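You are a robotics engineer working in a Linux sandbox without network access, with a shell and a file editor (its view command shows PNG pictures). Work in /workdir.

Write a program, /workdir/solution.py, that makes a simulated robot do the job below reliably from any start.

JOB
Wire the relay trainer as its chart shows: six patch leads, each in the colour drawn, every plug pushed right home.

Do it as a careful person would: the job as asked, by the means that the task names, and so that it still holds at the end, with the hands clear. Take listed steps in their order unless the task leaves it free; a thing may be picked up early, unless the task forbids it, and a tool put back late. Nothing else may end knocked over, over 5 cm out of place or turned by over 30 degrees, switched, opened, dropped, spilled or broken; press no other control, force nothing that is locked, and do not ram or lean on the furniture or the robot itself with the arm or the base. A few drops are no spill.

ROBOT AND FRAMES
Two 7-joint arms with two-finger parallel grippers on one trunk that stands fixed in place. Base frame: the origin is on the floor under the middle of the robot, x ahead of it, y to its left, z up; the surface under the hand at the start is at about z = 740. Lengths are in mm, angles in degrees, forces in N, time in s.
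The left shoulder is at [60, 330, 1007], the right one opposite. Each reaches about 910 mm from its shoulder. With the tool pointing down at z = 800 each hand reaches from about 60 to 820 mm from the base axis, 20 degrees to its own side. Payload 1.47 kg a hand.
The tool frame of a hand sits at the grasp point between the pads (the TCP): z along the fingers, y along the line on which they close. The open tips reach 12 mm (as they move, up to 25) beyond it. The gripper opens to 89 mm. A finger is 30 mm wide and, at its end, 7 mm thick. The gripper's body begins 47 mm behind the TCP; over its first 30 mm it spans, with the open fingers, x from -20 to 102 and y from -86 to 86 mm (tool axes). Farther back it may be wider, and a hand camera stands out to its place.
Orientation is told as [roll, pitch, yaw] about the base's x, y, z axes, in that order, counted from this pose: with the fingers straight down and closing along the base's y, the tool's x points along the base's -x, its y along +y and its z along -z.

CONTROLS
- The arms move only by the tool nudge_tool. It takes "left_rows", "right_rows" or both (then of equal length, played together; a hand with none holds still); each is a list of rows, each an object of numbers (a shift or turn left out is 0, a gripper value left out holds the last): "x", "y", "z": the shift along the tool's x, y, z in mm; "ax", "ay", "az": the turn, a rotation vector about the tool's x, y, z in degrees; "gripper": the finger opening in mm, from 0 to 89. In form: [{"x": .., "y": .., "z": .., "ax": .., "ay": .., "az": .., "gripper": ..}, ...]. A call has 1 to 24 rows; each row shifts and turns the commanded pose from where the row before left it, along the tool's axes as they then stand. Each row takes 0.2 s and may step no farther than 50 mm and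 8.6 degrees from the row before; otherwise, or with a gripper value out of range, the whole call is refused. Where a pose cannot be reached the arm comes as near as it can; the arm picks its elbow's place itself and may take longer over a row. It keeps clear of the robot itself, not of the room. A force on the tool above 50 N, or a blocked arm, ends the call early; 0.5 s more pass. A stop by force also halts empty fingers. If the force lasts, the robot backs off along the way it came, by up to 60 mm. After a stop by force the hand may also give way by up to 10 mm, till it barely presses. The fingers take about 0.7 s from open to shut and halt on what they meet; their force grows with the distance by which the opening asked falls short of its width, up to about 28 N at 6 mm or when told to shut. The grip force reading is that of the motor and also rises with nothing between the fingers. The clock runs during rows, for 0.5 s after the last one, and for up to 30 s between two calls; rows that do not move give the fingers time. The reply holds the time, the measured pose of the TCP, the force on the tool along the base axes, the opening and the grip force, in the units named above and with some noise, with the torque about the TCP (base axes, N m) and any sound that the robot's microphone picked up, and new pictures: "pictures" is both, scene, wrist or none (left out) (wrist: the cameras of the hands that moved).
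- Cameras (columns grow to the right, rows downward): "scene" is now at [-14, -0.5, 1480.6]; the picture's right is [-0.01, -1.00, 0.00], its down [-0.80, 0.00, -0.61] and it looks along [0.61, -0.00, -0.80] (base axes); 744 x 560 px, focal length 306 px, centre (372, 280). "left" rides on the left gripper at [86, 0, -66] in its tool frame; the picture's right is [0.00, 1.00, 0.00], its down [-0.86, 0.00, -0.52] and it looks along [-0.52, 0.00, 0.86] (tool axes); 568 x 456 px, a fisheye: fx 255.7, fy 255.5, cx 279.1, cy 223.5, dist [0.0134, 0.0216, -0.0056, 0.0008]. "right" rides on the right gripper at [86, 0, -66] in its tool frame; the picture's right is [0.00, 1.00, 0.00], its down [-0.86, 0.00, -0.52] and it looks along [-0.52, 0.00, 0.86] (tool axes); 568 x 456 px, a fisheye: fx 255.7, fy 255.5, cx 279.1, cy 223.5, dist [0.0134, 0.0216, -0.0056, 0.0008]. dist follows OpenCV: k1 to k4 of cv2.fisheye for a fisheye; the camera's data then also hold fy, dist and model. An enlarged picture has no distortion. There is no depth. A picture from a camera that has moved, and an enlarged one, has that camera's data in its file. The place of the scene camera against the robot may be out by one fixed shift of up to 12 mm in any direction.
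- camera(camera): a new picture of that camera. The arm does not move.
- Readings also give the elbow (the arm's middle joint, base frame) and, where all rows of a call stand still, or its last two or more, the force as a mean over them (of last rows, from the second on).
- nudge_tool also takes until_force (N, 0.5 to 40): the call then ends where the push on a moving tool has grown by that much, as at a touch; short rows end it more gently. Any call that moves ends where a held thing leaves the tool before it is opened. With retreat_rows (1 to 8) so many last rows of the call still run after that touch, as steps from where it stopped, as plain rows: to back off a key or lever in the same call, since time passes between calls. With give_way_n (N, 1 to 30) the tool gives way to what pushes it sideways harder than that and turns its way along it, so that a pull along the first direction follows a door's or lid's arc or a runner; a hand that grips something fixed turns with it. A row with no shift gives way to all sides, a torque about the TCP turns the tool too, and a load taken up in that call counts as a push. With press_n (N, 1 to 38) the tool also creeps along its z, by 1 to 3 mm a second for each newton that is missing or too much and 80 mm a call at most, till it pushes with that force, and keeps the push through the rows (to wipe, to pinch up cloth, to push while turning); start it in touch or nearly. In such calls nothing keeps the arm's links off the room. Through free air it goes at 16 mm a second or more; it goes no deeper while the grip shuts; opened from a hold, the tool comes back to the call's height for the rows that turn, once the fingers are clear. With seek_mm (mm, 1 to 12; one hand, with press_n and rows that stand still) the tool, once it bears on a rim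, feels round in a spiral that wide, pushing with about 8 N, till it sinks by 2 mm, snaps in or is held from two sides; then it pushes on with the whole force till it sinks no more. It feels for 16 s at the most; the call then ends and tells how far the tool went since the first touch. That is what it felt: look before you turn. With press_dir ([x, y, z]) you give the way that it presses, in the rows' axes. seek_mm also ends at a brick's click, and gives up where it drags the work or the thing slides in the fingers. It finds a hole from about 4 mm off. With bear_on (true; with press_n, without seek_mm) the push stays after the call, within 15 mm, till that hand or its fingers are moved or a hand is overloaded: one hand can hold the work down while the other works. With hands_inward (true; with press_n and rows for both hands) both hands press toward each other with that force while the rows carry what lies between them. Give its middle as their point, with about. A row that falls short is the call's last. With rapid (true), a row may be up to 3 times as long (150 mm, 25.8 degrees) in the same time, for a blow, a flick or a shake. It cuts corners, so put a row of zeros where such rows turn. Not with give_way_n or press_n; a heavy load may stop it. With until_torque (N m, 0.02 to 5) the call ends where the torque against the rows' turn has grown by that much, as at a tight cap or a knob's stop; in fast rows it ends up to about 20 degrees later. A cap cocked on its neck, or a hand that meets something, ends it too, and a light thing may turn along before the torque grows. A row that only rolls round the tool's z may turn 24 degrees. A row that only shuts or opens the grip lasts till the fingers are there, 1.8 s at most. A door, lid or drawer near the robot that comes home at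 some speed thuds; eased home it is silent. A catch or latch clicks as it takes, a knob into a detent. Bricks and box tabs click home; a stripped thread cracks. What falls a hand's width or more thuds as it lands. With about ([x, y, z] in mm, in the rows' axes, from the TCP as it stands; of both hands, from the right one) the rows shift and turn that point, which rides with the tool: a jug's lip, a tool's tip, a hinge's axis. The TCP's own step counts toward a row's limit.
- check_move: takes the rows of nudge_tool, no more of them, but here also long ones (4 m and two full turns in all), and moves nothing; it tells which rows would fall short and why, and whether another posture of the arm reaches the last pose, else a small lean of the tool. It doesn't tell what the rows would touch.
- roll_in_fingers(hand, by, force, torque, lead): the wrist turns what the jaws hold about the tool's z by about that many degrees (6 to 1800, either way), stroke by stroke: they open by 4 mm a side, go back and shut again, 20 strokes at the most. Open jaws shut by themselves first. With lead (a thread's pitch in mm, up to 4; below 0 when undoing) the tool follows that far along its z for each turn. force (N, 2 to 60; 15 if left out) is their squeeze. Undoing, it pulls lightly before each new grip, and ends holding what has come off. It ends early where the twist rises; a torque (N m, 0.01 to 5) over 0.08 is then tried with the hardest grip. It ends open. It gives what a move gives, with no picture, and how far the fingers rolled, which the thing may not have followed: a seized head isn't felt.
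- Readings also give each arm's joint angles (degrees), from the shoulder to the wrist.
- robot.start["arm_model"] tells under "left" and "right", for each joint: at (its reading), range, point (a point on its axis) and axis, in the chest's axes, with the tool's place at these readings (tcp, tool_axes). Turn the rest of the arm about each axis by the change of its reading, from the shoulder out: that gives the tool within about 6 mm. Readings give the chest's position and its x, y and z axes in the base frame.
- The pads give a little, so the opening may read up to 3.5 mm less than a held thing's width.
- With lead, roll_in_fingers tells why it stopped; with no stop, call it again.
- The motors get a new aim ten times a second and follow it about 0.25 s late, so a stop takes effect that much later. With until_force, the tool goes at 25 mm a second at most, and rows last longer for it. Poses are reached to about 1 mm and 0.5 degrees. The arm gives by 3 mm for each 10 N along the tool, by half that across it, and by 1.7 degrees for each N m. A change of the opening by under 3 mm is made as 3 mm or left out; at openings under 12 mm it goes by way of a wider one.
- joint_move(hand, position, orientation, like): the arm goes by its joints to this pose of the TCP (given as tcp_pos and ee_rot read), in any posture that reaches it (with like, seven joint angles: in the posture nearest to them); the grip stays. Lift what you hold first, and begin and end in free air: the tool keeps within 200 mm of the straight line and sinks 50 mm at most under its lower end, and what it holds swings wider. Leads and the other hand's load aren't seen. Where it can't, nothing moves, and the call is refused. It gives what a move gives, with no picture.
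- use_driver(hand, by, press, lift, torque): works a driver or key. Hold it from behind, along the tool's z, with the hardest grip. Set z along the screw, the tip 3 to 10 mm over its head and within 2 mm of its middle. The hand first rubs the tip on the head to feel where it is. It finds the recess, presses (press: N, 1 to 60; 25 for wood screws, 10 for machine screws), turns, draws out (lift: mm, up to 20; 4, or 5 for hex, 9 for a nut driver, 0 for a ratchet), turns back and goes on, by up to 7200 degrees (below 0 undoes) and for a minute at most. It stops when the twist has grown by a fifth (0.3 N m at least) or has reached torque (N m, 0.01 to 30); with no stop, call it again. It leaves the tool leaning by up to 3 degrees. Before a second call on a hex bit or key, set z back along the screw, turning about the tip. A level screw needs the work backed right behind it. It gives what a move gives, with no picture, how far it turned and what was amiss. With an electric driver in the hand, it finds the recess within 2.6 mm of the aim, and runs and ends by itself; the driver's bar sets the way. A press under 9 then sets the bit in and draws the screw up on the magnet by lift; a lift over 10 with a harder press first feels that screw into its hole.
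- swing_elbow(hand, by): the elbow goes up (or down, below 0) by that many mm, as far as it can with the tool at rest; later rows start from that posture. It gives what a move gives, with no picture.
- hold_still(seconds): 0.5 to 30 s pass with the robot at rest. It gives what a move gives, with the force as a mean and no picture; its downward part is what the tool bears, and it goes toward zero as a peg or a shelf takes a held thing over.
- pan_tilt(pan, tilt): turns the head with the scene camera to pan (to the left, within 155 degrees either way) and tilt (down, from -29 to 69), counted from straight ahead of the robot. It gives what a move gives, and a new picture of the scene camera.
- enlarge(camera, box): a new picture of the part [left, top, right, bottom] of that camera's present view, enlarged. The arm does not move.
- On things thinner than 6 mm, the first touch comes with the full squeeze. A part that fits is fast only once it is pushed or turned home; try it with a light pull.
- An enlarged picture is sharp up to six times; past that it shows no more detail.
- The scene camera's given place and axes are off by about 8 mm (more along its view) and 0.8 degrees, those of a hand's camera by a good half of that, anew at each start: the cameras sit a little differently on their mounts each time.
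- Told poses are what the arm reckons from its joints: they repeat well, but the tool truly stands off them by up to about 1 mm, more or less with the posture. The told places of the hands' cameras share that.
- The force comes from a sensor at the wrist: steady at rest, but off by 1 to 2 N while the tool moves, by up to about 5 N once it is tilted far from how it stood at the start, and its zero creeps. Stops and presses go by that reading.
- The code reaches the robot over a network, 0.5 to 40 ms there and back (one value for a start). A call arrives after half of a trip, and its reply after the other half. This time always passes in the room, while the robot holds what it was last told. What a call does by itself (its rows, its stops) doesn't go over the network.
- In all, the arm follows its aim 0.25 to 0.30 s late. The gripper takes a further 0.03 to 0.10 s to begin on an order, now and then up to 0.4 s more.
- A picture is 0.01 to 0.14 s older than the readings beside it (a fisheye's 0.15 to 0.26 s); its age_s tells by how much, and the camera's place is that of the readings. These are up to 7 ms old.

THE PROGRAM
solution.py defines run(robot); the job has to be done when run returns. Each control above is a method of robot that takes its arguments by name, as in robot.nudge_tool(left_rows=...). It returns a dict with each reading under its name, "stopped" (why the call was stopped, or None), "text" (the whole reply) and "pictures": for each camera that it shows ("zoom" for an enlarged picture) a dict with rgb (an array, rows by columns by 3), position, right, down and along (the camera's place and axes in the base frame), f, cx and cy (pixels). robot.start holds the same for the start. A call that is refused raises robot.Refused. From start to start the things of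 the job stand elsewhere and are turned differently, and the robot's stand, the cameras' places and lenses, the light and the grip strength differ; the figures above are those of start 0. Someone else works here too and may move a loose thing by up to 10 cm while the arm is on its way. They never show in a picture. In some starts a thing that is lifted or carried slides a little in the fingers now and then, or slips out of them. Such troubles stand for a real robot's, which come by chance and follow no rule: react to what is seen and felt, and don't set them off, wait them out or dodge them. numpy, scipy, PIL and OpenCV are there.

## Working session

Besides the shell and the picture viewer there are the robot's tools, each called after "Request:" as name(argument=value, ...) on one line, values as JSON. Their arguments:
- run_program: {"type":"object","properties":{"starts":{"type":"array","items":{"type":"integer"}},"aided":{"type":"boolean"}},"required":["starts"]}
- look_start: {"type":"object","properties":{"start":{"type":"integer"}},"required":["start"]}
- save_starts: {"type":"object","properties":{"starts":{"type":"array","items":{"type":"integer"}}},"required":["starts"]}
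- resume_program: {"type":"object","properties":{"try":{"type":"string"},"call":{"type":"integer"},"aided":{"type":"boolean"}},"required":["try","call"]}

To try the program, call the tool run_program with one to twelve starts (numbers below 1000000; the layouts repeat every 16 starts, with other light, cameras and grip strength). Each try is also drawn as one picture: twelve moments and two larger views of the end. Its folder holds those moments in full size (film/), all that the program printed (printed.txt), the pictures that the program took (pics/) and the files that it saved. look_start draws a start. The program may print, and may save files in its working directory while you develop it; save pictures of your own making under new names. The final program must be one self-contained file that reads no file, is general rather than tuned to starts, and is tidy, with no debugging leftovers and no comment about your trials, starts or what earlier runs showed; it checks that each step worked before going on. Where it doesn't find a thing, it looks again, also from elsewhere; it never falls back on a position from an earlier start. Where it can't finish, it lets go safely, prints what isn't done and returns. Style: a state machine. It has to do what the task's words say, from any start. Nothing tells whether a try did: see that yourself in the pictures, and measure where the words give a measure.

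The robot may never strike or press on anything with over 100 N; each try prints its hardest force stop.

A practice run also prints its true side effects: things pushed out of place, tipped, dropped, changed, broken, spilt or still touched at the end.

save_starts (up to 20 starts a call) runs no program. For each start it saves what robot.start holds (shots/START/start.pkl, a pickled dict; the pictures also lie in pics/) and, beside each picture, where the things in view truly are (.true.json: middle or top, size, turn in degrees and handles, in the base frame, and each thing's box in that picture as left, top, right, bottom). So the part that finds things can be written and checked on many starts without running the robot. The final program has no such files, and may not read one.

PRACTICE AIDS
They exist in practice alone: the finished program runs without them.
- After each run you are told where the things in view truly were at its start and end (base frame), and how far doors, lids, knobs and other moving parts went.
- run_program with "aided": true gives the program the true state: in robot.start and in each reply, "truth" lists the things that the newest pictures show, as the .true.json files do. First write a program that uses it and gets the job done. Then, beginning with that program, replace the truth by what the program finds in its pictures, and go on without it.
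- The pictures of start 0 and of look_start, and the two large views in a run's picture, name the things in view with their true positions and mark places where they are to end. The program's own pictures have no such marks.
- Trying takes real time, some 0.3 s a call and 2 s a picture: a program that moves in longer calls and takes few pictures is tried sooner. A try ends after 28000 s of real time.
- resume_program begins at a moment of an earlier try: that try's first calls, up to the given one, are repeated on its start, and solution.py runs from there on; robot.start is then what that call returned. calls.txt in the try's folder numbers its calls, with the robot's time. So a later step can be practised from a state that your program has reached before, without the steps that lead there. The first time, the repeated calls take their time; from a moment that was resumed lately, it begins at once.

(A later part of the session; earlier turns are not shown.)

```bash
cd /workdir/dev; cat src/6_plan.py
```

```text
# ---------------------------------------------------------------- the bench, and plans on it

@dataclass(eq=False)
class Plug:
    colour: str
    rod: Rod
    mate: "Plug" = None
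    socket: str = None
    home: bool = False
    disturbed: bool = False  # it may have moved since it was last seen
    put_off: int = 0


@dataclass(frozen=True)
class Style:
    """A way to pinch a lying plug with a corner of the pads. The hand leans over its camera's side,
    which is the cord's unless flipped, rolls round the plug and is skewed against it."""
    lean: float
    roll: float = 0
    skew: float = 0
    flip: bool = False

    @property
    def fit_to_plug_in(self):
        return not self.flip and 18 <= self.lean <= 28 and abs(self.roll) <= 6 and abs(self.skew) <= 30

    @property
    def opening(self):
        return 22 + 0.45 * abs(self.skew)

    @property
    def sweep(self):
        """The fingers' outline as they close."""
        return np.concatenate([finger_points(opening) for opening in np.linspace(13, self.opening, 3)])

    @property
    def cost(self):
        if self.fit_to_plug_in:
            return abs(self.lean - 20) / 6 + abs(self.roll) / 3 + abs(self.skew) / 12
        return 14 + abs(self.lean) / 20 + abs(self.roll) / 4 + abs(self.skew) / 15


STYLES = [Style(*values) for values in itertools.chain(
    itertools.product((20, 26), (0, -6, 6), (0, -15, 15, -30, 30)),
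    itertools.product((0, -12, 12, -24, 32, -36), (0, -8, 8, -15, 15), (0, -20, 20, -40, 40), (False, True)))]
CORD_STYLES = [Style(*values) for values in itertools.product((0, 12, -15, -30), (0, -15, 15, -30, 30),
                                                              (0, -30, 30), (False, True))]
# In the tool's frame: a plug that is pinched by its body, and one whose shoulder the fingers bear on.
USUAL_HOLD = Rod(np.array([-31.5, 0, 35]), direction(180, 20))
PUSHING_HOLD = Rod(FINGER_EDGE + SHOULDER * USUAL_HOLD.axis, USUAL_HOLD.axis)


@dataclass
class Pinch:
    """A style applied to a plug: the tool's pose, the way in, and how the plug will be held.
    Applied to a cord, the real plug lies `overhang` ahead of the held one."""
    style: Style
    pose: Frame
    inwards: np.ndarray
    depth: float
    held: Rod
    overhang: float = 0.0

    @property
    def deep_enough(self):
        return self.depth > (4.2 if self.style.fit_to_plug_in else 1.5)

    @property
    def ready(self):
        return self.pose.shifted(-19 * self.inwards)

    @property
    def hover(self):
        return self.ready.shifted(65 * UP)


def make_pinch(rod, style, relief):
    ahead = -rod.axis if style.flip else rod.axis
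    above = unit(UP - ahead * ahead[2])
    upright = (turn(above * style.skew) @ turn(ahead * style.roll)
               @ np.c_[-ahead, np.cross(above, ahead), -above])
    axes, inwards = upright @ turn([0, -style.lean, 0]), upright[:, 2]
    side, slope = (1 if style.lean >= 0 else -1), np.tan(np.radians(max(abs(style.lean), 1)))
    overlap = min(15, BODY_RADIUS * (1 / slope - slope) / 2)
    pivot = rod.middle - side * (14.5 - overlap) * ahead
    corner = pivot + side * overlap * upright[:, 0] + BODY_RADIUS * inwards
    pose = Frame(corner - axes @ [15 * side, 0, 25], axes)
    blocked = max(0, -relief.gap(pose.out(style.sweep)).min()) / max(-inwards[2], 0.3)
    pose = pose.shifted(-blocked * inwards)
    turned = turn(above * style.skew)
    aligned = Rod(pivot + turned @ (rod.tip - pivot), turned @ rod.axis)
    return Pinch(style, pose, inwards, BODY_RADIUS - blocked, aligned.into(pose))


def plumb_pose(held, heading, tip):
    """The tool's pose, pointing to that azimuth, at which the held plug hangs plumb with its tip there."""
    axes = tool_axes(heading, 70)
    axes = Rotation.align_vectors([-UP], [axes @ held.axis])[0].as_matrix() @ axes
    return Frame(tip - axes @ held.tip, axes)


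def way_out(pose):
    """Poses by which open fingers leave a standing plug: backwards, from under its cord."""
    lifted = pose.shifted(10 * UP)
    back = lifted.shifted(-90 * pose.axes[:, 2])
    return [lifted, back, back.shifted(40 * UP)]


def lying_pose(held, rod):
    """The tool's pose at which the held plug lies about as the rod does, with the fingers no lower."""
    lean = np.clip(np.degrees(np.arctan(held.axis[2] / -held.axis[0])), -40, 28)
    axes = tool_axes(0, -lean)
    axes = turn(UP * (azimuth_of(rod.axis) - azimuth_of(axes @ held.axis))) @ axes
    pose = Frame(rod.middle - axes @ held.middle, axes)
    lowest = pose.out(np.concatenate([finger_points(13), held.rings(PROFILE[1:10])]))[:, 2].min()
    return pose.shifted((rod.middle[2] - BODY_RADIUS - lowest) * UP)


def under_the_hand(heading, way):
    """A cost for a cord that leaves a socket this way while the fingers point to that azimuth."""
    return max(45 - abs((azimuth_of(way) - heading) % 360 - 180), 0) / 12


class Bench:
    """What is known of the things on the table."""

    def __init__(self):
        self.panel = None
        self.chart = None
        self.plugs = []

    @property
    def table(self):
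        return NOMINAL_TABLE if self.panel is None else self.panel.origin[2] + TABLE_LEVEL

    def floor_of(self, socket):
        return self.panel.out(SOCKETS[socket] + COLLAR_FLOOR * UP)

    def seated(self, socket):
        return Rod(self.floor_of(socket) - PIN_END * UP, -UP)

    def filled(self):
        return [plug.socket for plug in self.plugs if plug.socket]

    def loose(self, colour=None):
        return [plug for plug in self.plugs if not plug.socket and colour in (None, plug.colour)]

    def block(self, block):
        return self.panel.out(box_points(block[0:2], block[2:4], (PANEL_LEVEL, block[4]), 20))

    def chart_slices(self):
        """The chart's stand as upright blocks, each with its top."""
        for low, high in itertools.pairwise(range(-200, 121, 20)):
            face = self.chart.out([[low, -200, 0], [low, 200, 0]])
            yield (np.concatenate([face, face + 200 * direction(self.chart.yaw)]),
                   self.chart.out([high, 0, 0])[2])

    def relief(self, margin, arcs=False, without=()):
        """Heights of things widened by the margin, and with `arcs` of the cords over the sockets."""
        relief = Relief(self.table)
        if self.panel is not None:
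            for block in TRAINER_BLOCKS:
                relief.add(self.block(block), self.panel.origin[2] + block[4], margin)
        if self.chart is not None:
            for points, top in self.chart_slices():
                relief.add(points, top, margin + 12)
        for plug in self.plugs:
            if plug in without:
                continue
            if plug.socket:
                for along, radius in [(TAIL + 35, 16)] if arcs else [(SHOULDER, BODY_RADIUS), (TAIL + 5, 3.5)]:
                    top = self.seated(plug.socket).at(along)
                    relief.add(top, top[2], margin + radius)
            else:
                ends = plug.rod.at(np.array([5, TAIL - 5]))
                relief.add(ends, ends[:, 2].max() + BODY_RADIUS, margin + BODY_RADIUS - 2)
        return relief

    def not_leads(self, view):
        """A mask of the picture's coloured things that are no loose leads."""
        things = [self.block(block) for block in TRAINER_BLOCKS[3:]]
        things += [Rod(self.floor_of(name), UP).rings([(0, 11.5)]) for name in ("+1", "+2", "-1", "-2")]
        things += [self.seated(name).rings([(PIN_END, 10), (SHOULDER + 6, 10)]) for name in self.filled()]
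        things += [self.chart.out(grid(np.arange(x, x + 41, 20), np.arange(y, y + 51, 25)).reshape(-1, 3))
                   for x in range(-195, 60, 40) for y in range(-200, 200, 50)]
        mask = np.zeros(view.rgb.shape[:2], np.uint8)
        for points in things:
            if view.frame.into(points)[:, 2].min() > 5:
                pixels = np.clip(view.project(points), -5000, 5000).astype(np.int32)
                cv2.fillConvexPoly(mask, cv2.convexHull(pixels), 1)
        return mask

    def table_grid(self, view, middle, reach):
        """Points 1 mm apart at the height of a lying plug, and where the view shows them freely."""
        points = grid(span(reach[0], 1.0), span(reach[1], 1.0)) + [*middle[:2], self.table + BODY_RADIUS]
        return points, view.shows(points) & (view.sample(points, self.not_leads(view)) == 0)

    def sight_plugs(self, view, colour, middle, reach):
        """The loose plugs of a colour that the view shows round a place, taken to lie flat."""
        rods = []
        for rod in spot_plugs(view, colour, *self.table_grid(view, middle, reach)):
            eye, level = view.frame.origin, self.panel.origin[2] + PANEL_LEVEL + BODY_RADIUS
            on_panel = eye + (rod.middle - eye) * (level - eye[2]) / (rod.middle[2] - eye[2])
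            if np.all(np.abs(self.panel.into(on_panel)[:2]) < [110, 180]):
                rod = Rod.around(on_panel, rod.axis)
            rods += make_out_plugs(view, colour, rod)
        return rods

    def clearance(self, hand, relief, margin, held=None, anchor=None, leash=np.inf):
        """A test of postures: the arm and what it holds keep off the relief, and the held plug's
        tail stays within `leash` of the anchor."""
        points = np.concatenate([finger_points(40), hand_points(40)]
                                + ([held.at(np.arange(0.0, 60, 10))] if held else []))

        def allowed(joints):
            positions, axes, _, _ = hand.arm.forward(joints)
            good = relief.gap(carried_along(positions, axes, points)).min(1) > margin
            if anchor is not None:
                good &= distance(positions + axes @ held.at(TAIL), anchor) < leash
            return good & (hand.arm.link_gap(joints, relief) > margin)
        return allowed

    def pinches(self, hand, plug, rod, styles):
        """The ways in which this hand can pinch a plug lying there, as (cost, pinch, joints at hover)."""
        tight, wide = (self.relief(margin, without=[plug]) for margin in (1.5, 8))
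        options = []
        for style in styles:
            pinch = make_pinch(rod, style, tight)
            body = pinch.pose.out(hand_points(style.opening))
            if pinch.deep_enough and tight.gap(body).min() > 4:
                snug = min(wide.gap(body).min() - 8, wide.gap(pinch.pose.out(finger_points(style.opening))).min() + 4)
                options.append((style.cost + 2.5 * (snug < 0), pinch))
        if not options:
            return []
        joints, index = hand.arm.postures([pinch.pose for _, pinch in options], hand.joints)
        if not len(index):
            return []
        hovers = [options[i][1].hover for i in index]
        raised, reached = hand.arm.solve(np.array([pose.origin for pose in hovers]),
                                         np.array([pose.axes for pose in hovers]), joints, rounds=10)
        good = reached & (hand.arm.link_gap(joints, wide) > 10) & (np.abs(raised - joints).max(1) < 45)
        costs = hand.arm.strain(joints) + trip(hand.joints, raised)
        return sorted(((options[i][0] + cost, options[i][1], hover)
                       for i, cost, hover in zip(index[good], costs[good], raised[good])),
                      key=lambda option: option[0])

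    def approaches(self, hand, plug, held, socket, trailing=None):
        """The ways in which this hand can put the held plug into the socket, as (cost, heading, joints).
        The back row is cheaper, so that it is filled while the front row is free. The hand had better
        not lie over a cord that is `trailing` from there to a place."""
        tight, wide = (self.relief(margin, arcs=margin > 5, without=[plug]) for margin in (2, 6))
        points = np.concatenate([hand_points(24), finger_points(24) + [3, 0, 0]])
        options = []
        for heading in self.panel.yaw + np.arange(-60, 61, 5):
            pose = plumb_pose(held, heading, self.seated(socket).tip + 2 * UP)
            if tight.gap(pose.out(points)).min() > 0:
                cost = (abs(heading - self.panel.yaw) / 30 + min(100 * np.mean(wide.gap(pose.out(points)) < 0), 3)
                        - SOCKETS[socket][0] / 15)
                if trailing is not None:
                    cost += under_the_hand(heading, trailing - pose.origin)
                options.append((cost, heading, pose))
        if not options:
            return []
        joints, index = hand.arm.postures([pose for *_, pose in options], hand.joints)
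        if not len(index):
            return []
        good = hand.arm.link_gap(joints, wide) > 5
        costs = hand.arm.strain(joints) + trip(hand.joints, joints)
        return sorted(((options[i][0] + cost, options[i][1], posture)
                       for i, cost, posture in zip(index[good], costs[good], joints[good])),
                      key=lambda option: option[0])

    def lookouts(self, point, aside):
        """Poses from which the hand camera, `aside` of a point, has it in the free half of its picture."""
        poses = []
        for height, side in itertools.product((250, 310), range(0, 360, 45)):
            axes = tool_axes(side, 17 - np.degrees(np.arctan(aside @ direction(side) / height)))
            poses.append(Frame(np.r_[(point + aside)[:2], self.table + height] - axes @ HAND_CAMERA, axes))
        return poses

    def room_round(self, point):
        """How far a point is from the trainer's walls."""
        return np.linalg.norm(np.maximum(np.abs(self.panel.into(point)[:2]) - [110, 180], 0))

    def landings(self, hand, plug, socket, heading):
        """Places in front of the trainer for the mate of a plug that goes into the socket, as (cost, rod)."""
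        floor = self.floor_of(socket)
        others = [other.rod.at(np.arange(0.0, 230, 20)) for other in self.loose() if other not in (plug, plug.mate)]
        options = []
        for reach, bearing in lattice(range(200, 301, 20), range(100, 261, 10)):
            way = direction(self.panel.yaw + bearing)
            rod = Rod(np.r_[(floor + reach * way)[:2], self.table + BODY_RADIUS], way)
            room = min([self.room_round(rod.middle)] + [distance(points, rod.middle).min() for points in others])
            beyond = [(120 - room) / 15, (NEAREST_PLACE - rod.middle[0]) / 8, (abs(rod.tip[1]) - 380) / 40,
                      (distance(rod.tip[:2], hand.arm.pivots[0, :2]) - 540) / 25, (abs(bearing - 180) - 50) / 30]
            options.append((np.maximum(beyond, 0).sum() + abs(reach - 260) / 100 + under_the_hand(heading, way), rod))
        return options

    def hoist_way(self, start, goal):
        """Where a lead that is lifted at `start` should hang on its way round the trainer to the goal.
        For each point of the way there are choices, the best first."""
        x, y, _ = self.panel.into(start)
        if x < -170:
            way = [[[min(x, -200), y, 0]]]
        else:
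            y = np.sign(y) * np.clip(abs(y), 290, 380)
            way = [[[along, y, 0] for along in np.arange(min(x, 100), -200, -60)], [[-190, np.sign(y) * 270, 0]]]
        return [self.panel.out(choices) for choices in way] + [[goal]]

    def hanging_poses(self, places, camera_sides):
        """Poses of the tool at which the held lead hangs free over one of the places."""
        return [Frame(np.r_[(place - HANG_AHEAD * direction(side))[:2], self.table + HANG_HEIGHT], tool_axes(side, 15))
                for place in places for side in camera_sides]

    def resting_places(self, plug, socket, now):
        """Open places for a plug, the best first. Its cord, coming from the socket, would turn
        it with the pin pointing away."""
        goal, crowded = self.floor_of(socket), self.relief(25, arcs=True, without=[plug])
        options = []
        for x, y, azimuth in lattice(range(-280, 81, 30), range(-360, 361, 30), range(0, 360, 30)):
            rod = Rod.around(self.panel.out([x, y, TABLE_LEVEL + BODY_RADIUS]), direction(azimuth))
            if (rod.middle[0] > NEAREST_PLACE and distance(rod.at(TAIL), goal) < SLACK_SPAN
                    and crowded.gap(rod.at(np.arange(-5.0, 90, 10))).min() > 0):
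                options.append((distance(rod.middle, now.middle) / 200 + (1 - rod.axis @ now.axis) / 2
                                + 1 - rod.axis @ unit((rod.middle - goal) * [1, 1, 0])
                                + max(0, 150 - self.room_round(rod.middle)) / 40
                                + max(0, rod.middle[0] - 680) / 25, rod))
        return [rod for _, rod in sorted(options, key=lambda option: option[0])]
```

```bash
cd /workdir/dev; sed -n 1,330p src/7_job.py
```

```text
# ---------------------------------------------------------------- the job

class Stuck(Exception):
    """What is being tried keeps failing."""


class Job:
    """The state machine. Each state is a method that returns the next state, or None at the end."""
    SETBACKS = 7  # so many are borne before a plug is put off,
    ROUNDS = 4    # and so often it is taken up

    def __init__(self, robot):
        self.robot = robot
        self.hands = [Hand(robot, "left"), Hand(robot, "right")]
        self.bench = Bench()
        self.scene_error, self.scene_gains = np.zeros(6), np.ones(3)
        self.panel_map = None
        self.wiring = []
        self.hand = None       # the hand at work,
        self.plug = None       # the plug that it works on,
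        self.sockets = []      # the sockets that this may go into,
        self.socket = None     # and the one chosen
        self.pinch = None
        self.held = None       # the plug's rod in the tool's frame while it is held
        self.heading = None    # the azimuth to which the fingers point at the socket
        self.target = None     # the mouth of the socket's bore
        self.setbacks = 0
        self.fumbles = 0       # failed pinches since the plug was last laid anew

    def run(self):
        state = self.find_trainer
        while state:
            try:
                state = state()
            except Stuck as reason:
                print(f"Stuck: {reason}.")
                state = self.put_off if self.plug and state != self.put_off else None
        self.finish()

    def setback(self, what):
        self.setbacks += 1
        if self.setbacks > self.SETBACKS:
            raise Stuck(what)

    # ---- moving about

    def go(self, hand, joints, gently=False):
        """Take the arm to a posture, clear of everything, and a held plug no farther from its mate
        than need be. False where there is no way."""
        held, anchor, leashes = self.held if hand is self.hand else None, None, (np.inf, np.inf)
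        if held:
            mate = self.plug.mate
            anchor = mate.rod.at(TAIL)
            need = max(distance(pose.out(held.at(TAIL)), anchor) for pose in (hand.pose, hand.arm.pose(joints)))
            leashes = (max(SLACK_SPAN - self.pinch.overhang, need + 15),
                       max(CORD_SPAN - self.pinch.overhang, need + 5) if mate.socket else np.inf)
        for margin, leash in (14, leashes[0]), (14, leashes[1]), (6, leashes[1]):
            relief = self.bench.relief(margin, arcs=margin > 10, without=[self.plug] if held else [])
            allowed = self.bench.clearance(hand, relief, margin / 2, held, anchor, leash)
            route = hand.arm.route(hand.joints, joints, allowed, stray=70 if held else 150)
            if route:
                return hand.ease(route) if gently else hand.travel(route)
        return False

    def go_to(self, hand, *poses, gently=False):
        """Take the tool to the most convenient of these poses that is in free air."""
        joints, index = hand.arm.postures(poses, hand.joints)
        if not len(joints):
            return False
        free = self.bench.clearance(hand, self.bench.relief(10, arcs=True), 5)(joints)
        costs = hand.arm.strain(joints) + trip(hand.joints, joints) + index / 16
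        return any(self.go(hand, posture, gently) for posture in joints[free][np.argsort(costs[free])[:6]])

    def park(self, hand):
        if not hand.parked:
            pose = Frame(np.array([380.0, hand.sign * 600, 1000]), tool_axes(0, 0))
            if not self.go_to(hand, pose):
                hand.shift(60 * UP, until_force=10)
                if not self.go_to(hand, pose):
                    raise Stuck(f"the {hand.side} arm cannot get out of the way")
            hand.parked = True

    def take_turn(self, hand):
        for other in self.hands:
            if other is not hand:
                self.park(other)
        self.hand = hand

    def hands_for(self, point):
        """Both hands, the one on the point's side first."""
        y = point[1] - self.bench.panel.origin[1] / 2
        return sorted(self.hands, key=lambda hand: -hand.sign * y - 120 * (hand is self.hand))

    def go_over(self, point, aside):
        """Bring a hand's camera over a point and so far aside, or failing that nearer to the robot.
        False where neither hand gets there."""
        for back, hand in itertools.product((0, 90, 180), self.hands_for(point)):
            poses = self.bench.lookouts(point, aside - back * unit(point * [1, 1, 0]))
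            if len(hand.arm.postures(poses, hand.joints)[0]):
                self.take_turn(hand)
                if self.go_to(hand, *poses):
                    return True
        return False

    # ---- looking

    def scene(self, points=None):
        """A picture of the scene camera, enlarged round the points if there are any."""
        picture = self.robot.camera(camera="scene")["pictures"]["scene"]
        view = View(picture, np.eye(3), self.scene_error, self.scene_gains)
        return view if points is None else self.scene_zoom(view, points)

    def scene_zoom(self, view, points):
        picture = self.robot.enlarge(camera="scene", box=view.box_round(points, least=62))["pictures"]["zoom"]
        return View(picture, np.eye(3), self.scene_error, self.scene_gains)

    def track_panel(self, view):
        """Update the trainer's place from a view; gives how far it has moved, or None if unseen."""
        old = self.bench.panel
        new = self.panel_map.locate(view, old, 8)
        if new is None:
            new = self.panel_map.locate(view, old, 125)
            new = new and self.panel_map.locate(view, new, 8)
        if new is None:
            return None
        self.bench.panel = new
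        for plug in self.bench.plugs:
            if plug.socket:
                plug.rod = self.bench.seated(plug.socket)
        corners = [SOCKETS["+1"], SOCKETS["X2"]]
        return distance(new.out(corners), old.out(corners)).max()

    def update_plugs(self, rods):
        """Match rods that were seen to the loose plugs of the present colour. False where none
        was taken for the present plug."""
        plugs = self.bench.loose(self.plug.colour)
        options = list(rods) + [None] * len(plugs)

        def cost(plug, rod):
            return 300 ** 2 if rod is None else distance(plug.rod.middle, rod.middle) ** 2
        order = min(itertools.permutations(options, len(plugs)), key=lambda order: sum(map(cost, plugs, order)))
        for plug, rod in zip(plugs, order):
            if rod is not None and (plug is self.plug or plug.disturbed or cost(plug, rod) < 130 ** 2):
                plug.rod, plug.disturbed = rod, False
        return order[plugs.index(self.plug)] is not None

    def sees_plug(self, place):
        """Look with the hand's camera, and note where the trainer and the plugs round the place are."""
        view = self.hand.look()
        self.track_panel(view)
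        return self.update_plugs(self.bench.sight_plugs(view, self.plug.colour, place, (260, 260)))

    # ---- states: getting to know the bench

    def find_trainer(self):
        for hand in self.hands:
            self.park(hand)
        planes = [Frame(np.array([620, 0, NOMINAL_TABLE - TABLE_LEVEL]), turn(UP * yaw))
                  for yaw in range(-44, 45, 2)]
        for pan, tilt in (None, None), (0, 45), (20, 45), (-20, 45), (0, 32), (0, 58):
            if pan is not None:
                self.robot.pan_tilt(pan=pan, tilt=tilt)
            view = self.scene()
            score, panel = find_socket_field(view, planes, (250, 400))
            chart_score, chart = find_socket_field(view, list(chart_planes()), (90, 300))
            if min(score, chart_score) > 0.5:
                self.bench.panel, self.bench.chart = panel, chart
                return self.calibrate
        raise Stuck("the trainer and its chart are not to be seen")

    def calibrate(self):
        """Find each hand camera's error, and the panel's exact place, from views of the sockets."""
        bench, sightings = self.bench, []
        for hand in self.hands[::-1]:
            self.take_turn(hand)
            views = []
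            for (x, y, z), camera_side, pitch in CALIBRATION_POSES:
                pose = Frame(bench.panel.out([x, hand.sign * y, z]), tool_axes(hand.sign * camera_side, pitch))
                if self.go_to(hand, pose):
                    views.append(hand.look())
            error, panel, good = fit_panel(views, bench.panel, hand.error, move_panel=True)
            if len(good) < 3:
                self.setback("the sockets cannot be made out")
                return self.find_trainer
            hand.error, hand.gains, bench.panel = error, colour_gains(good), panel
            sightings += good
        bench.panel.origin[2] = np.mean([panel.origin[2] for _, panel in sightings])
        self.panel_map = PanelMap(sightings)
        return self.read_chart

    def read_chart(self):
        bench = self.bench
        self.park(self.hand)
        view = self.scene()
        close = self.scene_zoom(view, bench.block(TRAINER_BLOCKS[0]))
        error, _, good = fit_panel([close], bench.panel, self.scene_error, move_panel=False)
        if good:
            self.scene_error, self.scene_gains = error, colour_gains(good)
        _, rough = find_socket_field(view.corrected(self.scene_error), list(chart_planes()), (90, 300))
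        close = self.scene_zoom(view, rough.out(grid([-130, 40], [-205, 205])))
        _, bench.chart = find_socket_field(close, [
            Frame(rough.origin + [x, 0, 0], turn(UP * yaw) @ rough.axes)
            for x in range(-20, 21, 10) for yaw in range(-6, 7, 2)], (30, 30))
        flat = flatten_chart(close, bench.chart)
        self.wiring = flat and read_wiring(*flat)
        if not self.wiring:
            self.setback("the chart cannot be read")
            self.robot.pan_tilt(pan=float(azimuth_of(rough.origin)) + 5 * (self.setbacks % 3 - 1), tilt=42)
            return self.read_chart
        return self.find_leads

    def scene_plugs(self):
        """All loose plugs that the scene camera shows, by colour, and a view of the whole table."""
        bench, view = self.bench, self.scene()
        found = {colour: [] for colour in COLOURS}
        middle = bench.panel.out([-30, 0, TABLE_LEVEL])
        for side in (1, -1):
            centre, reach = middle + [0, side * 240, 0], (310, 290)
            close = self.scene_zoom(view, centre + grid([-reach[0], reach[0]], [-reach[1], reach[1]]) * 0.85)
            for colour, rods in found.items():
                rods += [rod for rod in bench.sight_plugs(close, colour, centre, reach)
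                         if all(distance(rod.middle, other.middle) > 10 for other in rods)]
        return found, view

    def find_leads(self):
        bench = self.bench
        found, view = self.scene_plugs()
        points, usable = bench.table_grid(view, bench.panel.origin, (420, 720))
        bench.plugs = []
        for colour, rods in found.items():
            wanted = sum(link[0] == colour for link in self.wiring)
            if len(rods) < 2 * wanted:
                self.setback(f"not all {colour} plugs are to be seen")
                self.robot.pan_tilt(pan=8 * (self.setbacks % 3 - 1), tilt=44 + 6 * (self.setbacks % 2))
                return self.find_leads
            costs = cord_distances(view, points, usable, colour, rods)
            order = min(itertools.permutations(range(len(rods)), 2 * wanted),
                        key=lambda order: costs[order[::2], order[1::2]].sum())
            for a, b in zip(order[::2], order[1::2]):
                first, second = Plug(colour, rods[a]), Plug(colour, rods[b])
                first.mate, second.mate = second, first
                bench.plugs += [first, second]
        return self.choose

    # ---- states: getting hold of a plug

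    def open_tasks(self):
        """The plugs that may be next, as (rank, plug, sockets that it may go into). A lead is finished
        before the next is begun, and the back row comes first, since the hand reaches over the front row."""
        bench, filled = self.bench, self.bench.filled()
        tasks = [((0, 0, 0), plug.mate, [other]) for _, *ends in self.wiring for end, other in (ends, ends[::-1])
                 for plug in bench.plugs if plug.socket == end and other not in filled]
        for colour in COLOURS:
            links = [ends for own, *ends in self.wiring if own == colour and set(ends).isdisjoint(filled)]
            leads = [plug for plug in bench.loose(colour)
                     if not plug.mate.socket and tuple(plug.rod.middle) < tuple(plug.mate.rod.middle)]
            order = min(itertools.permutations(leads, len(links)), key=lambda order: sum(
                distance(plug.rod.middle, bench.floor_of(end)) ** 2 for plug, ends in zip(order, links) for end in ends))
            for lead, ends in zip(order, links):
                rank = (1, -sum(SOCKETS[end][0] for end in ends), self.hands_for(lead.rod.middle)[0] is not self.hand)
                tasks += [(rank, lead, ends), (rank, lead.mate, ends)]
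        return [task for task in tasks if task[1].put_off < self.ROUNDS]

    def choose(self):
        tasks = self.open_tasks()
        self.plug, self.setbacks, self.fumbles = None, 0, 0
        if not tasks or self.not_home() or any("pop" in hand.sounds for hand in self.hands):
            return self.inspect
        _, self.plug, self.sockets = min(tasks, key=lambda task: (task[1].put_off - bool(task[1].mate.socket), task[0]))
        self.socket = self.sockets[0]
        return self.find_plug if self.plug.disturbed else self.reach_plug

    def find_plug(self):
        """Look down on where the plug was, from outside the trainer at first and then from elsewhere."""
        place = self.plug.rod.middle
        outwards = azimuth_of(place - self.bench.panel.origin)
        aside = direction(outwards + 100 * self.setbacks) * min(30 + 15 * self.setbacks, 100)
        if self.go_over(place, aside) and self.sees_plug(place):
            return self.reach_plug
        self.setback(f"a {self.plug.colour} plug is not to be found")
        return self.search_plug

    def search_plug(self):
        """Look over the whole table with the scene camera, and then all round the trainer with the hands'."""
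        for hand in self.hands:
            self.park(hand)
        found, _ = self.scene_plugs()
        if self.setbacks % 2 and self.update_plugs(found[self.plug.colour]):
            return self.find_plug
        places = self.bench.panel.out(lattice((-200, 0, 190), (-260, 0, 260), [TABLE_LEVEL]))
        for place in sorted(places, key=lambda place: distance(place, self.plug.rod.middle)):
            if self.go_over(place, 40 * direction(70 * self.setbacks)) and self.sees_plug(place):
                return self.reach_plug
        return self.find_plug

    def hover_over(self, ways):
        """Bring a hand over the best pinch that it can get to, with a view to the socket.
        `ways` lists the pinches for a hand."""
        options = []
        for hand in self.hands:
            onwards = min([20] + [way[0] for socket in self.sockets
                                  for way in self.bench.approaches(hand, self.plug, USUAL_HOLD, socket)[:1]])
            options += [(cost + onwards, hand, pinch, joints) for cost, pinch, joints in ways(hand)[:8]]
        for _, hand, pinch, joints in sorted(options, key=lambda option: option[0]):
            self.take_turn(hand)
            if self.go(hand, joints):
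                self.pinch = pinch
                return True
        return False

    def reach_plug(self):
        """Bring a hand over the plug, and see from there that it lies where it was thought to."""
        plug, expected = self.plug, self.plug.rod
        if self.fumbles >= 3 or not self.hover_over(lambda hand: self.bench.pinches(hand, plug, expected, STYLES)):
            return self.pinch_cord
        self.sees_plug(expected.middle)
        if distance(plug.rod.middle, expected.middle) > 12 or plug.rod.axis @ unit(expected.axis * [1, 1, 0]) < 0.94:
            self.setback(f"a {plug.colour} plug does not lie still")
            return self.reach_plug
        return self.pinch_plug

    def pinch_plug(self):
        """Measure the plug from close by and pick it up."""
        hand, plug, style = self.hand, self.plug, self.pinch.style
        far, relief, again = hand.last_look[0], self.bench.relief(1.5, without=[plug]), self.find_plug
        ready = make_pinch(plug.rod, style, relief).ready
        if hand.glide(ready.shifted(25 * UP), ready, step=18, opening=style.opening):
            close = hand.zoom(plug.rod.rings([(-15, 25), (TAIL + 15, 25)]))
            rod, share = measure_lying_plug(far, close, plug.colour, plug.rod)
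```

```bash
cd /workdir/dev; sed -n 330,650p src/7_job.py
```

```text
            rod, share = measure_lying_plug(far, close, plug.colour, plug.rod)
            if share > 0.5:
                plug.rod, pinch = rod, make_pinch(rod, style, relief)
                if not pinch.deep_enough:
                    again = self.reach_plug
                elif self.pick_up(pinch):
                    return self.lay_aside if not style.fit_to_plug_in else self.carry if plug.mate.socket else self.hoist
        hand.glide(self.pinch.hover)
        self.fumbles += 1
        self.setback(f"a {plug.colour} plug cannot be picked up")
        return again

    def pinch_cord(self):
        """Where the fingers cannot get at the plug, take its cord, as seen from several sides."""
        bench, plug, views = self.bench, self.plug, []
        outwards = azimuth_of(plug.rod.middle - bench.panel.origin)
        for bearing in -60, 0, 60, 180:
            if self.go_over(plug.rod.at(90), 80 * direction(outwards + bearing + 25 * self.setbacks)):
                views.append(self.hand.look())
        self.fumbles = 0
        self.setback(f"a {plug.colour} plug cannot be got at")
        if len(views) < 3:
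            return self.find_plug
        path, seen = trace_cord(views, plug.colour, plug.rod)

        def ways(hand):
            options = []
            for at in range(5, len(path) - 2, 3):
                if seen[at - 2:at + 3].min() >= 3 and (not options or at < 18):
                    stretch = Rod.around(path[at - 1:at + 2].mean(0), unit(path[at - 2] - path[at + 2]))
                    for cost, pinch, joints in bench.pinches(hand, plug, stretch, CORD_STYLES):
                        pinch.overhang = distance(path[1:at + 1], path[:at]).sum() + TAIL - BODY_MIDDLE
                        options.append((cost - 10 + at / 4 - pinch.depth / 2, pinch, joints))
            return sorted(options, key=lambda option: option[0])

        if self.hover_over(ways):
            ready = self.pinch.ready
            if (self.hand.glide(ready.shifted(25 * UP), ready, step=18, opening=self.pinch.style.opening)
                    and self.pick_up(self.pinch)):
                return self.lay_aside
            self.hand.glide(self.pinch.hover)
        return self.find_plug

    def pick_up(self, pinch):
        """From the ready pose, feel down to the pinch, close and lift. False where nothing is held."""
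        hand, self.pinch = self.hand, pinch
        self.plug.disturbed = self.plug.mate.disturbed = True
        hand.glide(pinch.pose.shifted(-17 * pinch.inwards))
        hand.glide(pinch.pose.shifted(3 * pinch.inwards), step=3, until_force=3)
        short = (pinch.pose.origin - hand.pose.origin) @ pinch.inwards
        if short < 2.5:
            hand.grip(0, wait=2)
            if self.holding():
                self.held = Rod(pinch.held.tip + short * pinch.inwards @ pinch.pose.axes, pinch.held.axis)
                hand.shift(70 * UP, step=14)
                if self.holding():
                    return True
            self.held = None
            hand.grip(pinch.style.opening)
        return False

    def holding(self):
        least, most = (1.2, 7.5) if self.pinch.overhang else (10.5, 14.5)
        return least < self.hand.opening < most

    def lost_plug(self):
        """The plug has slipped out: open the fingers and look for it below."""
        hand, plug = self.hand, self.plug
        plug.rod = Rod.around(np.r_[hand.pose.origin[:2], self.bench.table + BODY_RADIUS], direction(0))
        if not plug.mate.socket and hand.pose.origin[2] > self.bench.table + HANG_HEIGHT / 2:
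            plug.mate.rod = plug.rod
        self.held = None
        hand.grip(24, wait=1)
        hand.shift(40 * UP, until_force=10)
        self.setback(f"a {plug.colour} plug keeps slipping away")
        return self.find_plug

    def set_down(self):
        """Put what is held on an open place, and let go. False where none can be reached."""
        bench, hand, plug, overhang = self.bench, self.hand, self.plug, self.pinch.overhang
        free = bench.relief(8, arcs=True, without=[plug])
        for rod in bench.resting_places(plug, plug.mate.socket or self.socket, self.held.out(hand.pose))[:150]:
            pose = lying_pose(self.held, Rod(rod.at(overhang), rod.axis))
            if (free.gap(pose.out(hand_points(30))).min() > 6 and free.gap(pose.out(finger_points(30))).min() > -3
                    and self.go_to(hand, pose.shifted(75 * UP))):
                break
        else:
            return False
        if self.holding():
            hand.glide(pose.shifted(14 * UP), step=16)
            hand.shift(-25 * UP, step=3, until_force=3)
        plug.rod, self.held = rod, None
        hand.grip(26, wait=1)
        hand.shift(70 * UP)
        return True

    def lay_aside(self):
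        """Put the plug where it can be taken in the way that plugging in needs."""
        if not self.set_down():
            raise Stuck(f"there is no room to take a {self.plug.colour} plug anew")
        self.fumbles = 0
        self.setback(f"a {self.plug.colour} plug cannot be taken well")
        return self.find_plug

    def put_off(self):
        """Let go of the plug that makes trouble, and turn to the others."""
        if self.held and not self.set_down():
            self.hand.shift(-200 * UP, step=5, until_force=3)
            self.held = None
            self.hand.grip(26, wait=1)
            self.hand.shift(70 * UP)
        self.plug.put_off += 1
        self.plug.disturbed = True
        return self.choose

    # ---- states: plugging in

    def hoist(self):
        """Lift the lead until it hangs free, and take it round to the open table in front of the trainer.
        Its other end lands there on the way to the socket, and is not dragged against the trainer."""
        bench, hand, plug = self.bench, self.hand, self.plug
        options = [(cost + more, socket, heading, landing) for socket in self.sockets
                   for cost, heading, _ in bench.approaches(hand, plug, self.held, socket)[:12]
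                   for more, landing in bench.landings(hand, plug, socket, heading)]
        if not options:
            self.socket = min(self.sockets, key=lambda socket: distance(plug.rod.middle, bench.floor_of(socket)))
            return self.lay_aside
        _, self.socket, heading, landing = min(options, key=lambda option: option[0])
        facing = heading + 35 * np.sign(landing.axis @ direction(heading + 90))
        for places in bench.hoist_way(plug.rod.at(TAIL), landing.tip):
            sides = [facing] if distance(places[0], landing.tip) < 1 else facing + np.array([0, -40, 40, -80, 80])
            self.go_to(hand, *bench.hanging_poses(places, sides), gently=True)
            if not self.holding():
                return self.lost_plug
        hand.glide(hand.pose.shifted(-40 * UP), hand.pose.shifted(-110 * UP - 50 * landing.axis), step=16)
        plug.mate.rod = landing
        return self.carry

    def carry(self):
        """Take the plug to where it hangs near its socket, with the socket in view."""
        bench, hand, plug = self.bench, self.hand, self.plug
        floor, mate = bench.floor_of(self.socket), plug.mate.rod.middle
        allowed = bench.clearance(hand, bench.relief(8, arcs=True, without=[plug]), 2, self.held)
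        for _, self.heading, joints in bench.approaches(hand, plug, self.held, self.socket, trailing=mate)[:12]:
            across = direction(self.heading + 90)
            across *= np.sign(across @ (mate - floor))
            poses = [plumb_pose(self.held, self.heading, floor + 42 * across - 30 * direction(self.heading) + rise * UP)
                     for rise in range(35, 110, 12)]
            postures, reached = hand.arm.solve(np.array([pose.origin for pose in poses]), poses[0].axes,
                                               [joints] * len(poses), rounds=10)
            postures = postures[reached & allowed(postures)]
            arrived = len(postures) and self.go(hand, postures[0])
            if not self.holding():
                return self.lost_plug
            if arrived:
                return self.aim
        return self.lay_aside

    def aim(self):
        """See where the socket is and how the plug sits in the fingers."""
        bench, hand = self.bench, self.hand
        moved = self.track_panel(hand.look())
        close = hand.zoom(self.held.out(hand.pose).rings([(-8, 16), (TAIL + 8, 16)]))
        held, share = measure_held_plug(close, self.plug.colour, hand.pose, self.held)
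        if share < 0.5:
            self.setback("the plug cannot be made out between the fingers")
            return self.lay_aside
        turned, self.held = held.axis @ self.held.axis < 0.995, held
        if turned or moved is not None and moved > 10:
            self.setback("the plug or the trainer does not keep its place")
            return self.carry
        self.target = bench.floor_of(self.socket) + hand.bias
        return self.start_plug

    def depth(self):
        """How far the held plug's tip is below the mouth of the bore."""
        return self.target[2] - self.held.out(self.hand.pose).tip[2]

    def plumb_over(self, along, across, rise):
        offset = along * direction(self.heading) + across * direction(self.heading + 90) + rise * UP
        return plumb_pose(self.held, self.heading, self.target + offset)

    def start_plug(self):
        """Touch the panel with the pin to learn its height, then feel for the bore and lower the pin
        into it, far enough for the plug to stand."""
        hand = self.hand
        hand.glide(self.plumb_over(-15, 0, max(-self.depth(), 10)), self.plumb_over(-15, 0, 8), step=12)
        hand.shift(-17 * UP, step=2, until_force=3)
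        miss = self.depth() + PANEL_LEVEL - COLLAR_FLOOR
        if abs(miss) < 7.5:
            now = self.held.out(hand.pose)
            sight = now.tip - hand.pose.out(HAND_CAMERA)
            self.held = Rod(now.tip + sight * miss / sight[2], now.axis).into(hand.pose)
            for along, across in PECKS:
                if not self.holding():
                    break
                hand.glide(hand.pose.shifted((self.depth() + 3.5) * UP), self.plumb_over(along, across, 3.5), step=10)
                hand.shift(-11 * UP, step=2, until_force=3)
                if self.depth() > 0.9 and self.sinks():
                    hand.bias += 0.6 * (self.held.out(hand.pose).tip - self.target) * [1, 1, 0]
                    return self.seat_plug
        if not self.holding():
            return self.lost_plug
        hand.shift(35 * UP, step=12)
        self.setback(f"the bore of socket {self.socket} cannot be found")
        return self.carry

    def sinks(self):
        """Press the held plug in, as far as the pinch bears it. False where the pin is not in the bore."""
        self.hand.press(9, rows=7)
        if 3.5 < self.depth() < 9.5:
            self.hand.press(15, rows=7)
        if 3.5 < self.depth() < 8.5:
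            self.hand.press(15, rows=10, rock=1.5)
        return self.depth() > 6 and self.holding()

    def seat_plug(self):
        """Let go, close the fingers on the sleeve above the plug's shoulder, and push it home."""
        hand, plug = self.hand, self.plug
        plug.socket, plug.rod = self.socket, self.bench.seated(self.socket)
        tip = self.held.out(hand.pose).tip if self.held else plug.rod.tip
        self.held = None
        for rise in 7, 10.5, 3.5:
            pose = plumb_pose(PUSHING_HOLD, self.heading, tip + rise * UP)
            hand.grip(24, wait=1)
            hand.glide(pose, step=12)
            hand.glide(pose)
            hand.grip(0, wait=1)
            if 4.5 < hand.opening < 10:
                plug.home = self.push_home()
                break
        hand.grip(24, wait=2)
        hand.glide(*way_out(hand.pose), step=15)
        return self.choose

    def push_home(self):
        """Push harder by steps, and rock the plug if it sticks. False where it neither snaps in nor is
        home already. The push stays on until the fingers open, lest they draw the plug up again."""
        hand, heard = self.hand, len(self.hand.sounds)
        firm = [hand.press(force) for force in (12, 22, 30, 38)][-1]
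        if not firm or "snap" not in hand.sounds[heard:]:
            hand.press(24, rows=10, rock=1.5)
            firm = [hand.press(force) for force in (30, 38)][-1]
        proud = (PUSHING_HOLD.out(hand.pose).tip - self.plug.rod.tip)[2]
        return firm and ("snap" in hand.sounds[heard:] or -4 < proud < 2.2)

    # ---- states: checking

    def not_home(self):
        return [plug for plug in self.bench.plugs if plug.socket and not plug.home and plug.put_off < self.ROUNDS]

    def inspect(self):
        """Look at all plugs in their sockets. One that is out is done anew, one that is proud pushed again."""
        bench = self.bench
        for hand in self.hands:
            self.park(hand)
            hand.sounds = ""
        view = self.scene(bench.block(TRAINER_BLOCKS[0]) + 20 * UP)
        moved = self.track_panel(view)
        if moved is None or moved > 15:
            self.setback("the wired trainer cannot be made out")
            self.robot.pan_tilt(pan=float(azimuth_of(bench.panel.origin)), tilt=44 + 6 * (self.setbacks % 2))
            return self.inspect
        seen = {plug: measure_standing_plug(view, plug.colour, plug.rod) for plug in bench.plugs if plug.socket}
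        for plug, (rise, share, coloured) in seen.items():
            if share < 0.36 and coloured < 0.5:
                plug.rod = Rod.around(np.r_[plug.rod.tip[:2], bench.table + BODY_RADIUS], direction(0))
                plug.socket, plug.home, plug.disturbed = None, False, True
                plug.put_off += 1
            elif share > 0.36 and rise > np.median([other[0] for other in seen.values()]) + 2.4:
                plug.home = False
        if self.not_home():
            self.plug = self.not_home()[0]
            return self.return_to_plug
        return self.choose if self.open_tasks() else None

    def return_to_plug(self):
        """Bring the open fingers round the sleeve of a plug that stands in its socket."""
        plug, self.socket = self.plug, self.plug.socket
        plug.put_off += 1

        def way_in():
            pose = plumb_pose(PUSHING_HOLD, self.heading, plug.rod.tip + 2 * UP)
            return way_out(pose)[::-1]

        options = [(cost, hand, heading) for hand in self.hands
                   for cost, heading, _ in self.bench.approaches(hand, plug, PUSHING_HOLD, plug.socket)[:6]]
        for _, hand, self.heading in sorted(options, key=lambda option: option[0]):
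            self.take_turn(hand)
            if self.go_to(hand, way_in()[0]):
                self.track_panel(hand.look())
                if hand.glide(*way_in(), step=10, opening=24, until_force=8):
                    return self.seat_plug
                hand.glide(*way_out(hand.pose), step=15)
                break
        return self.choose

    # ---- the end

    def finish(self):
        for hand in self.hands:
            try:
                self.park(hand)
            except Stuck as reason:
                print(f"Not done: {reason}.")
        done = {plug.socket for plug in self.bench.plugs if plug.home}
        if not self.wiring:
            print("Not done: no lead is plugged in.")
        for colour, *ends in self.wiring or []:
            if not done.issuperset(ends):
                print(f"Not done: the {colour} lead from {ends[0]} to {ends[1]}.")


def run(robot):
    Job(robot).run()
```

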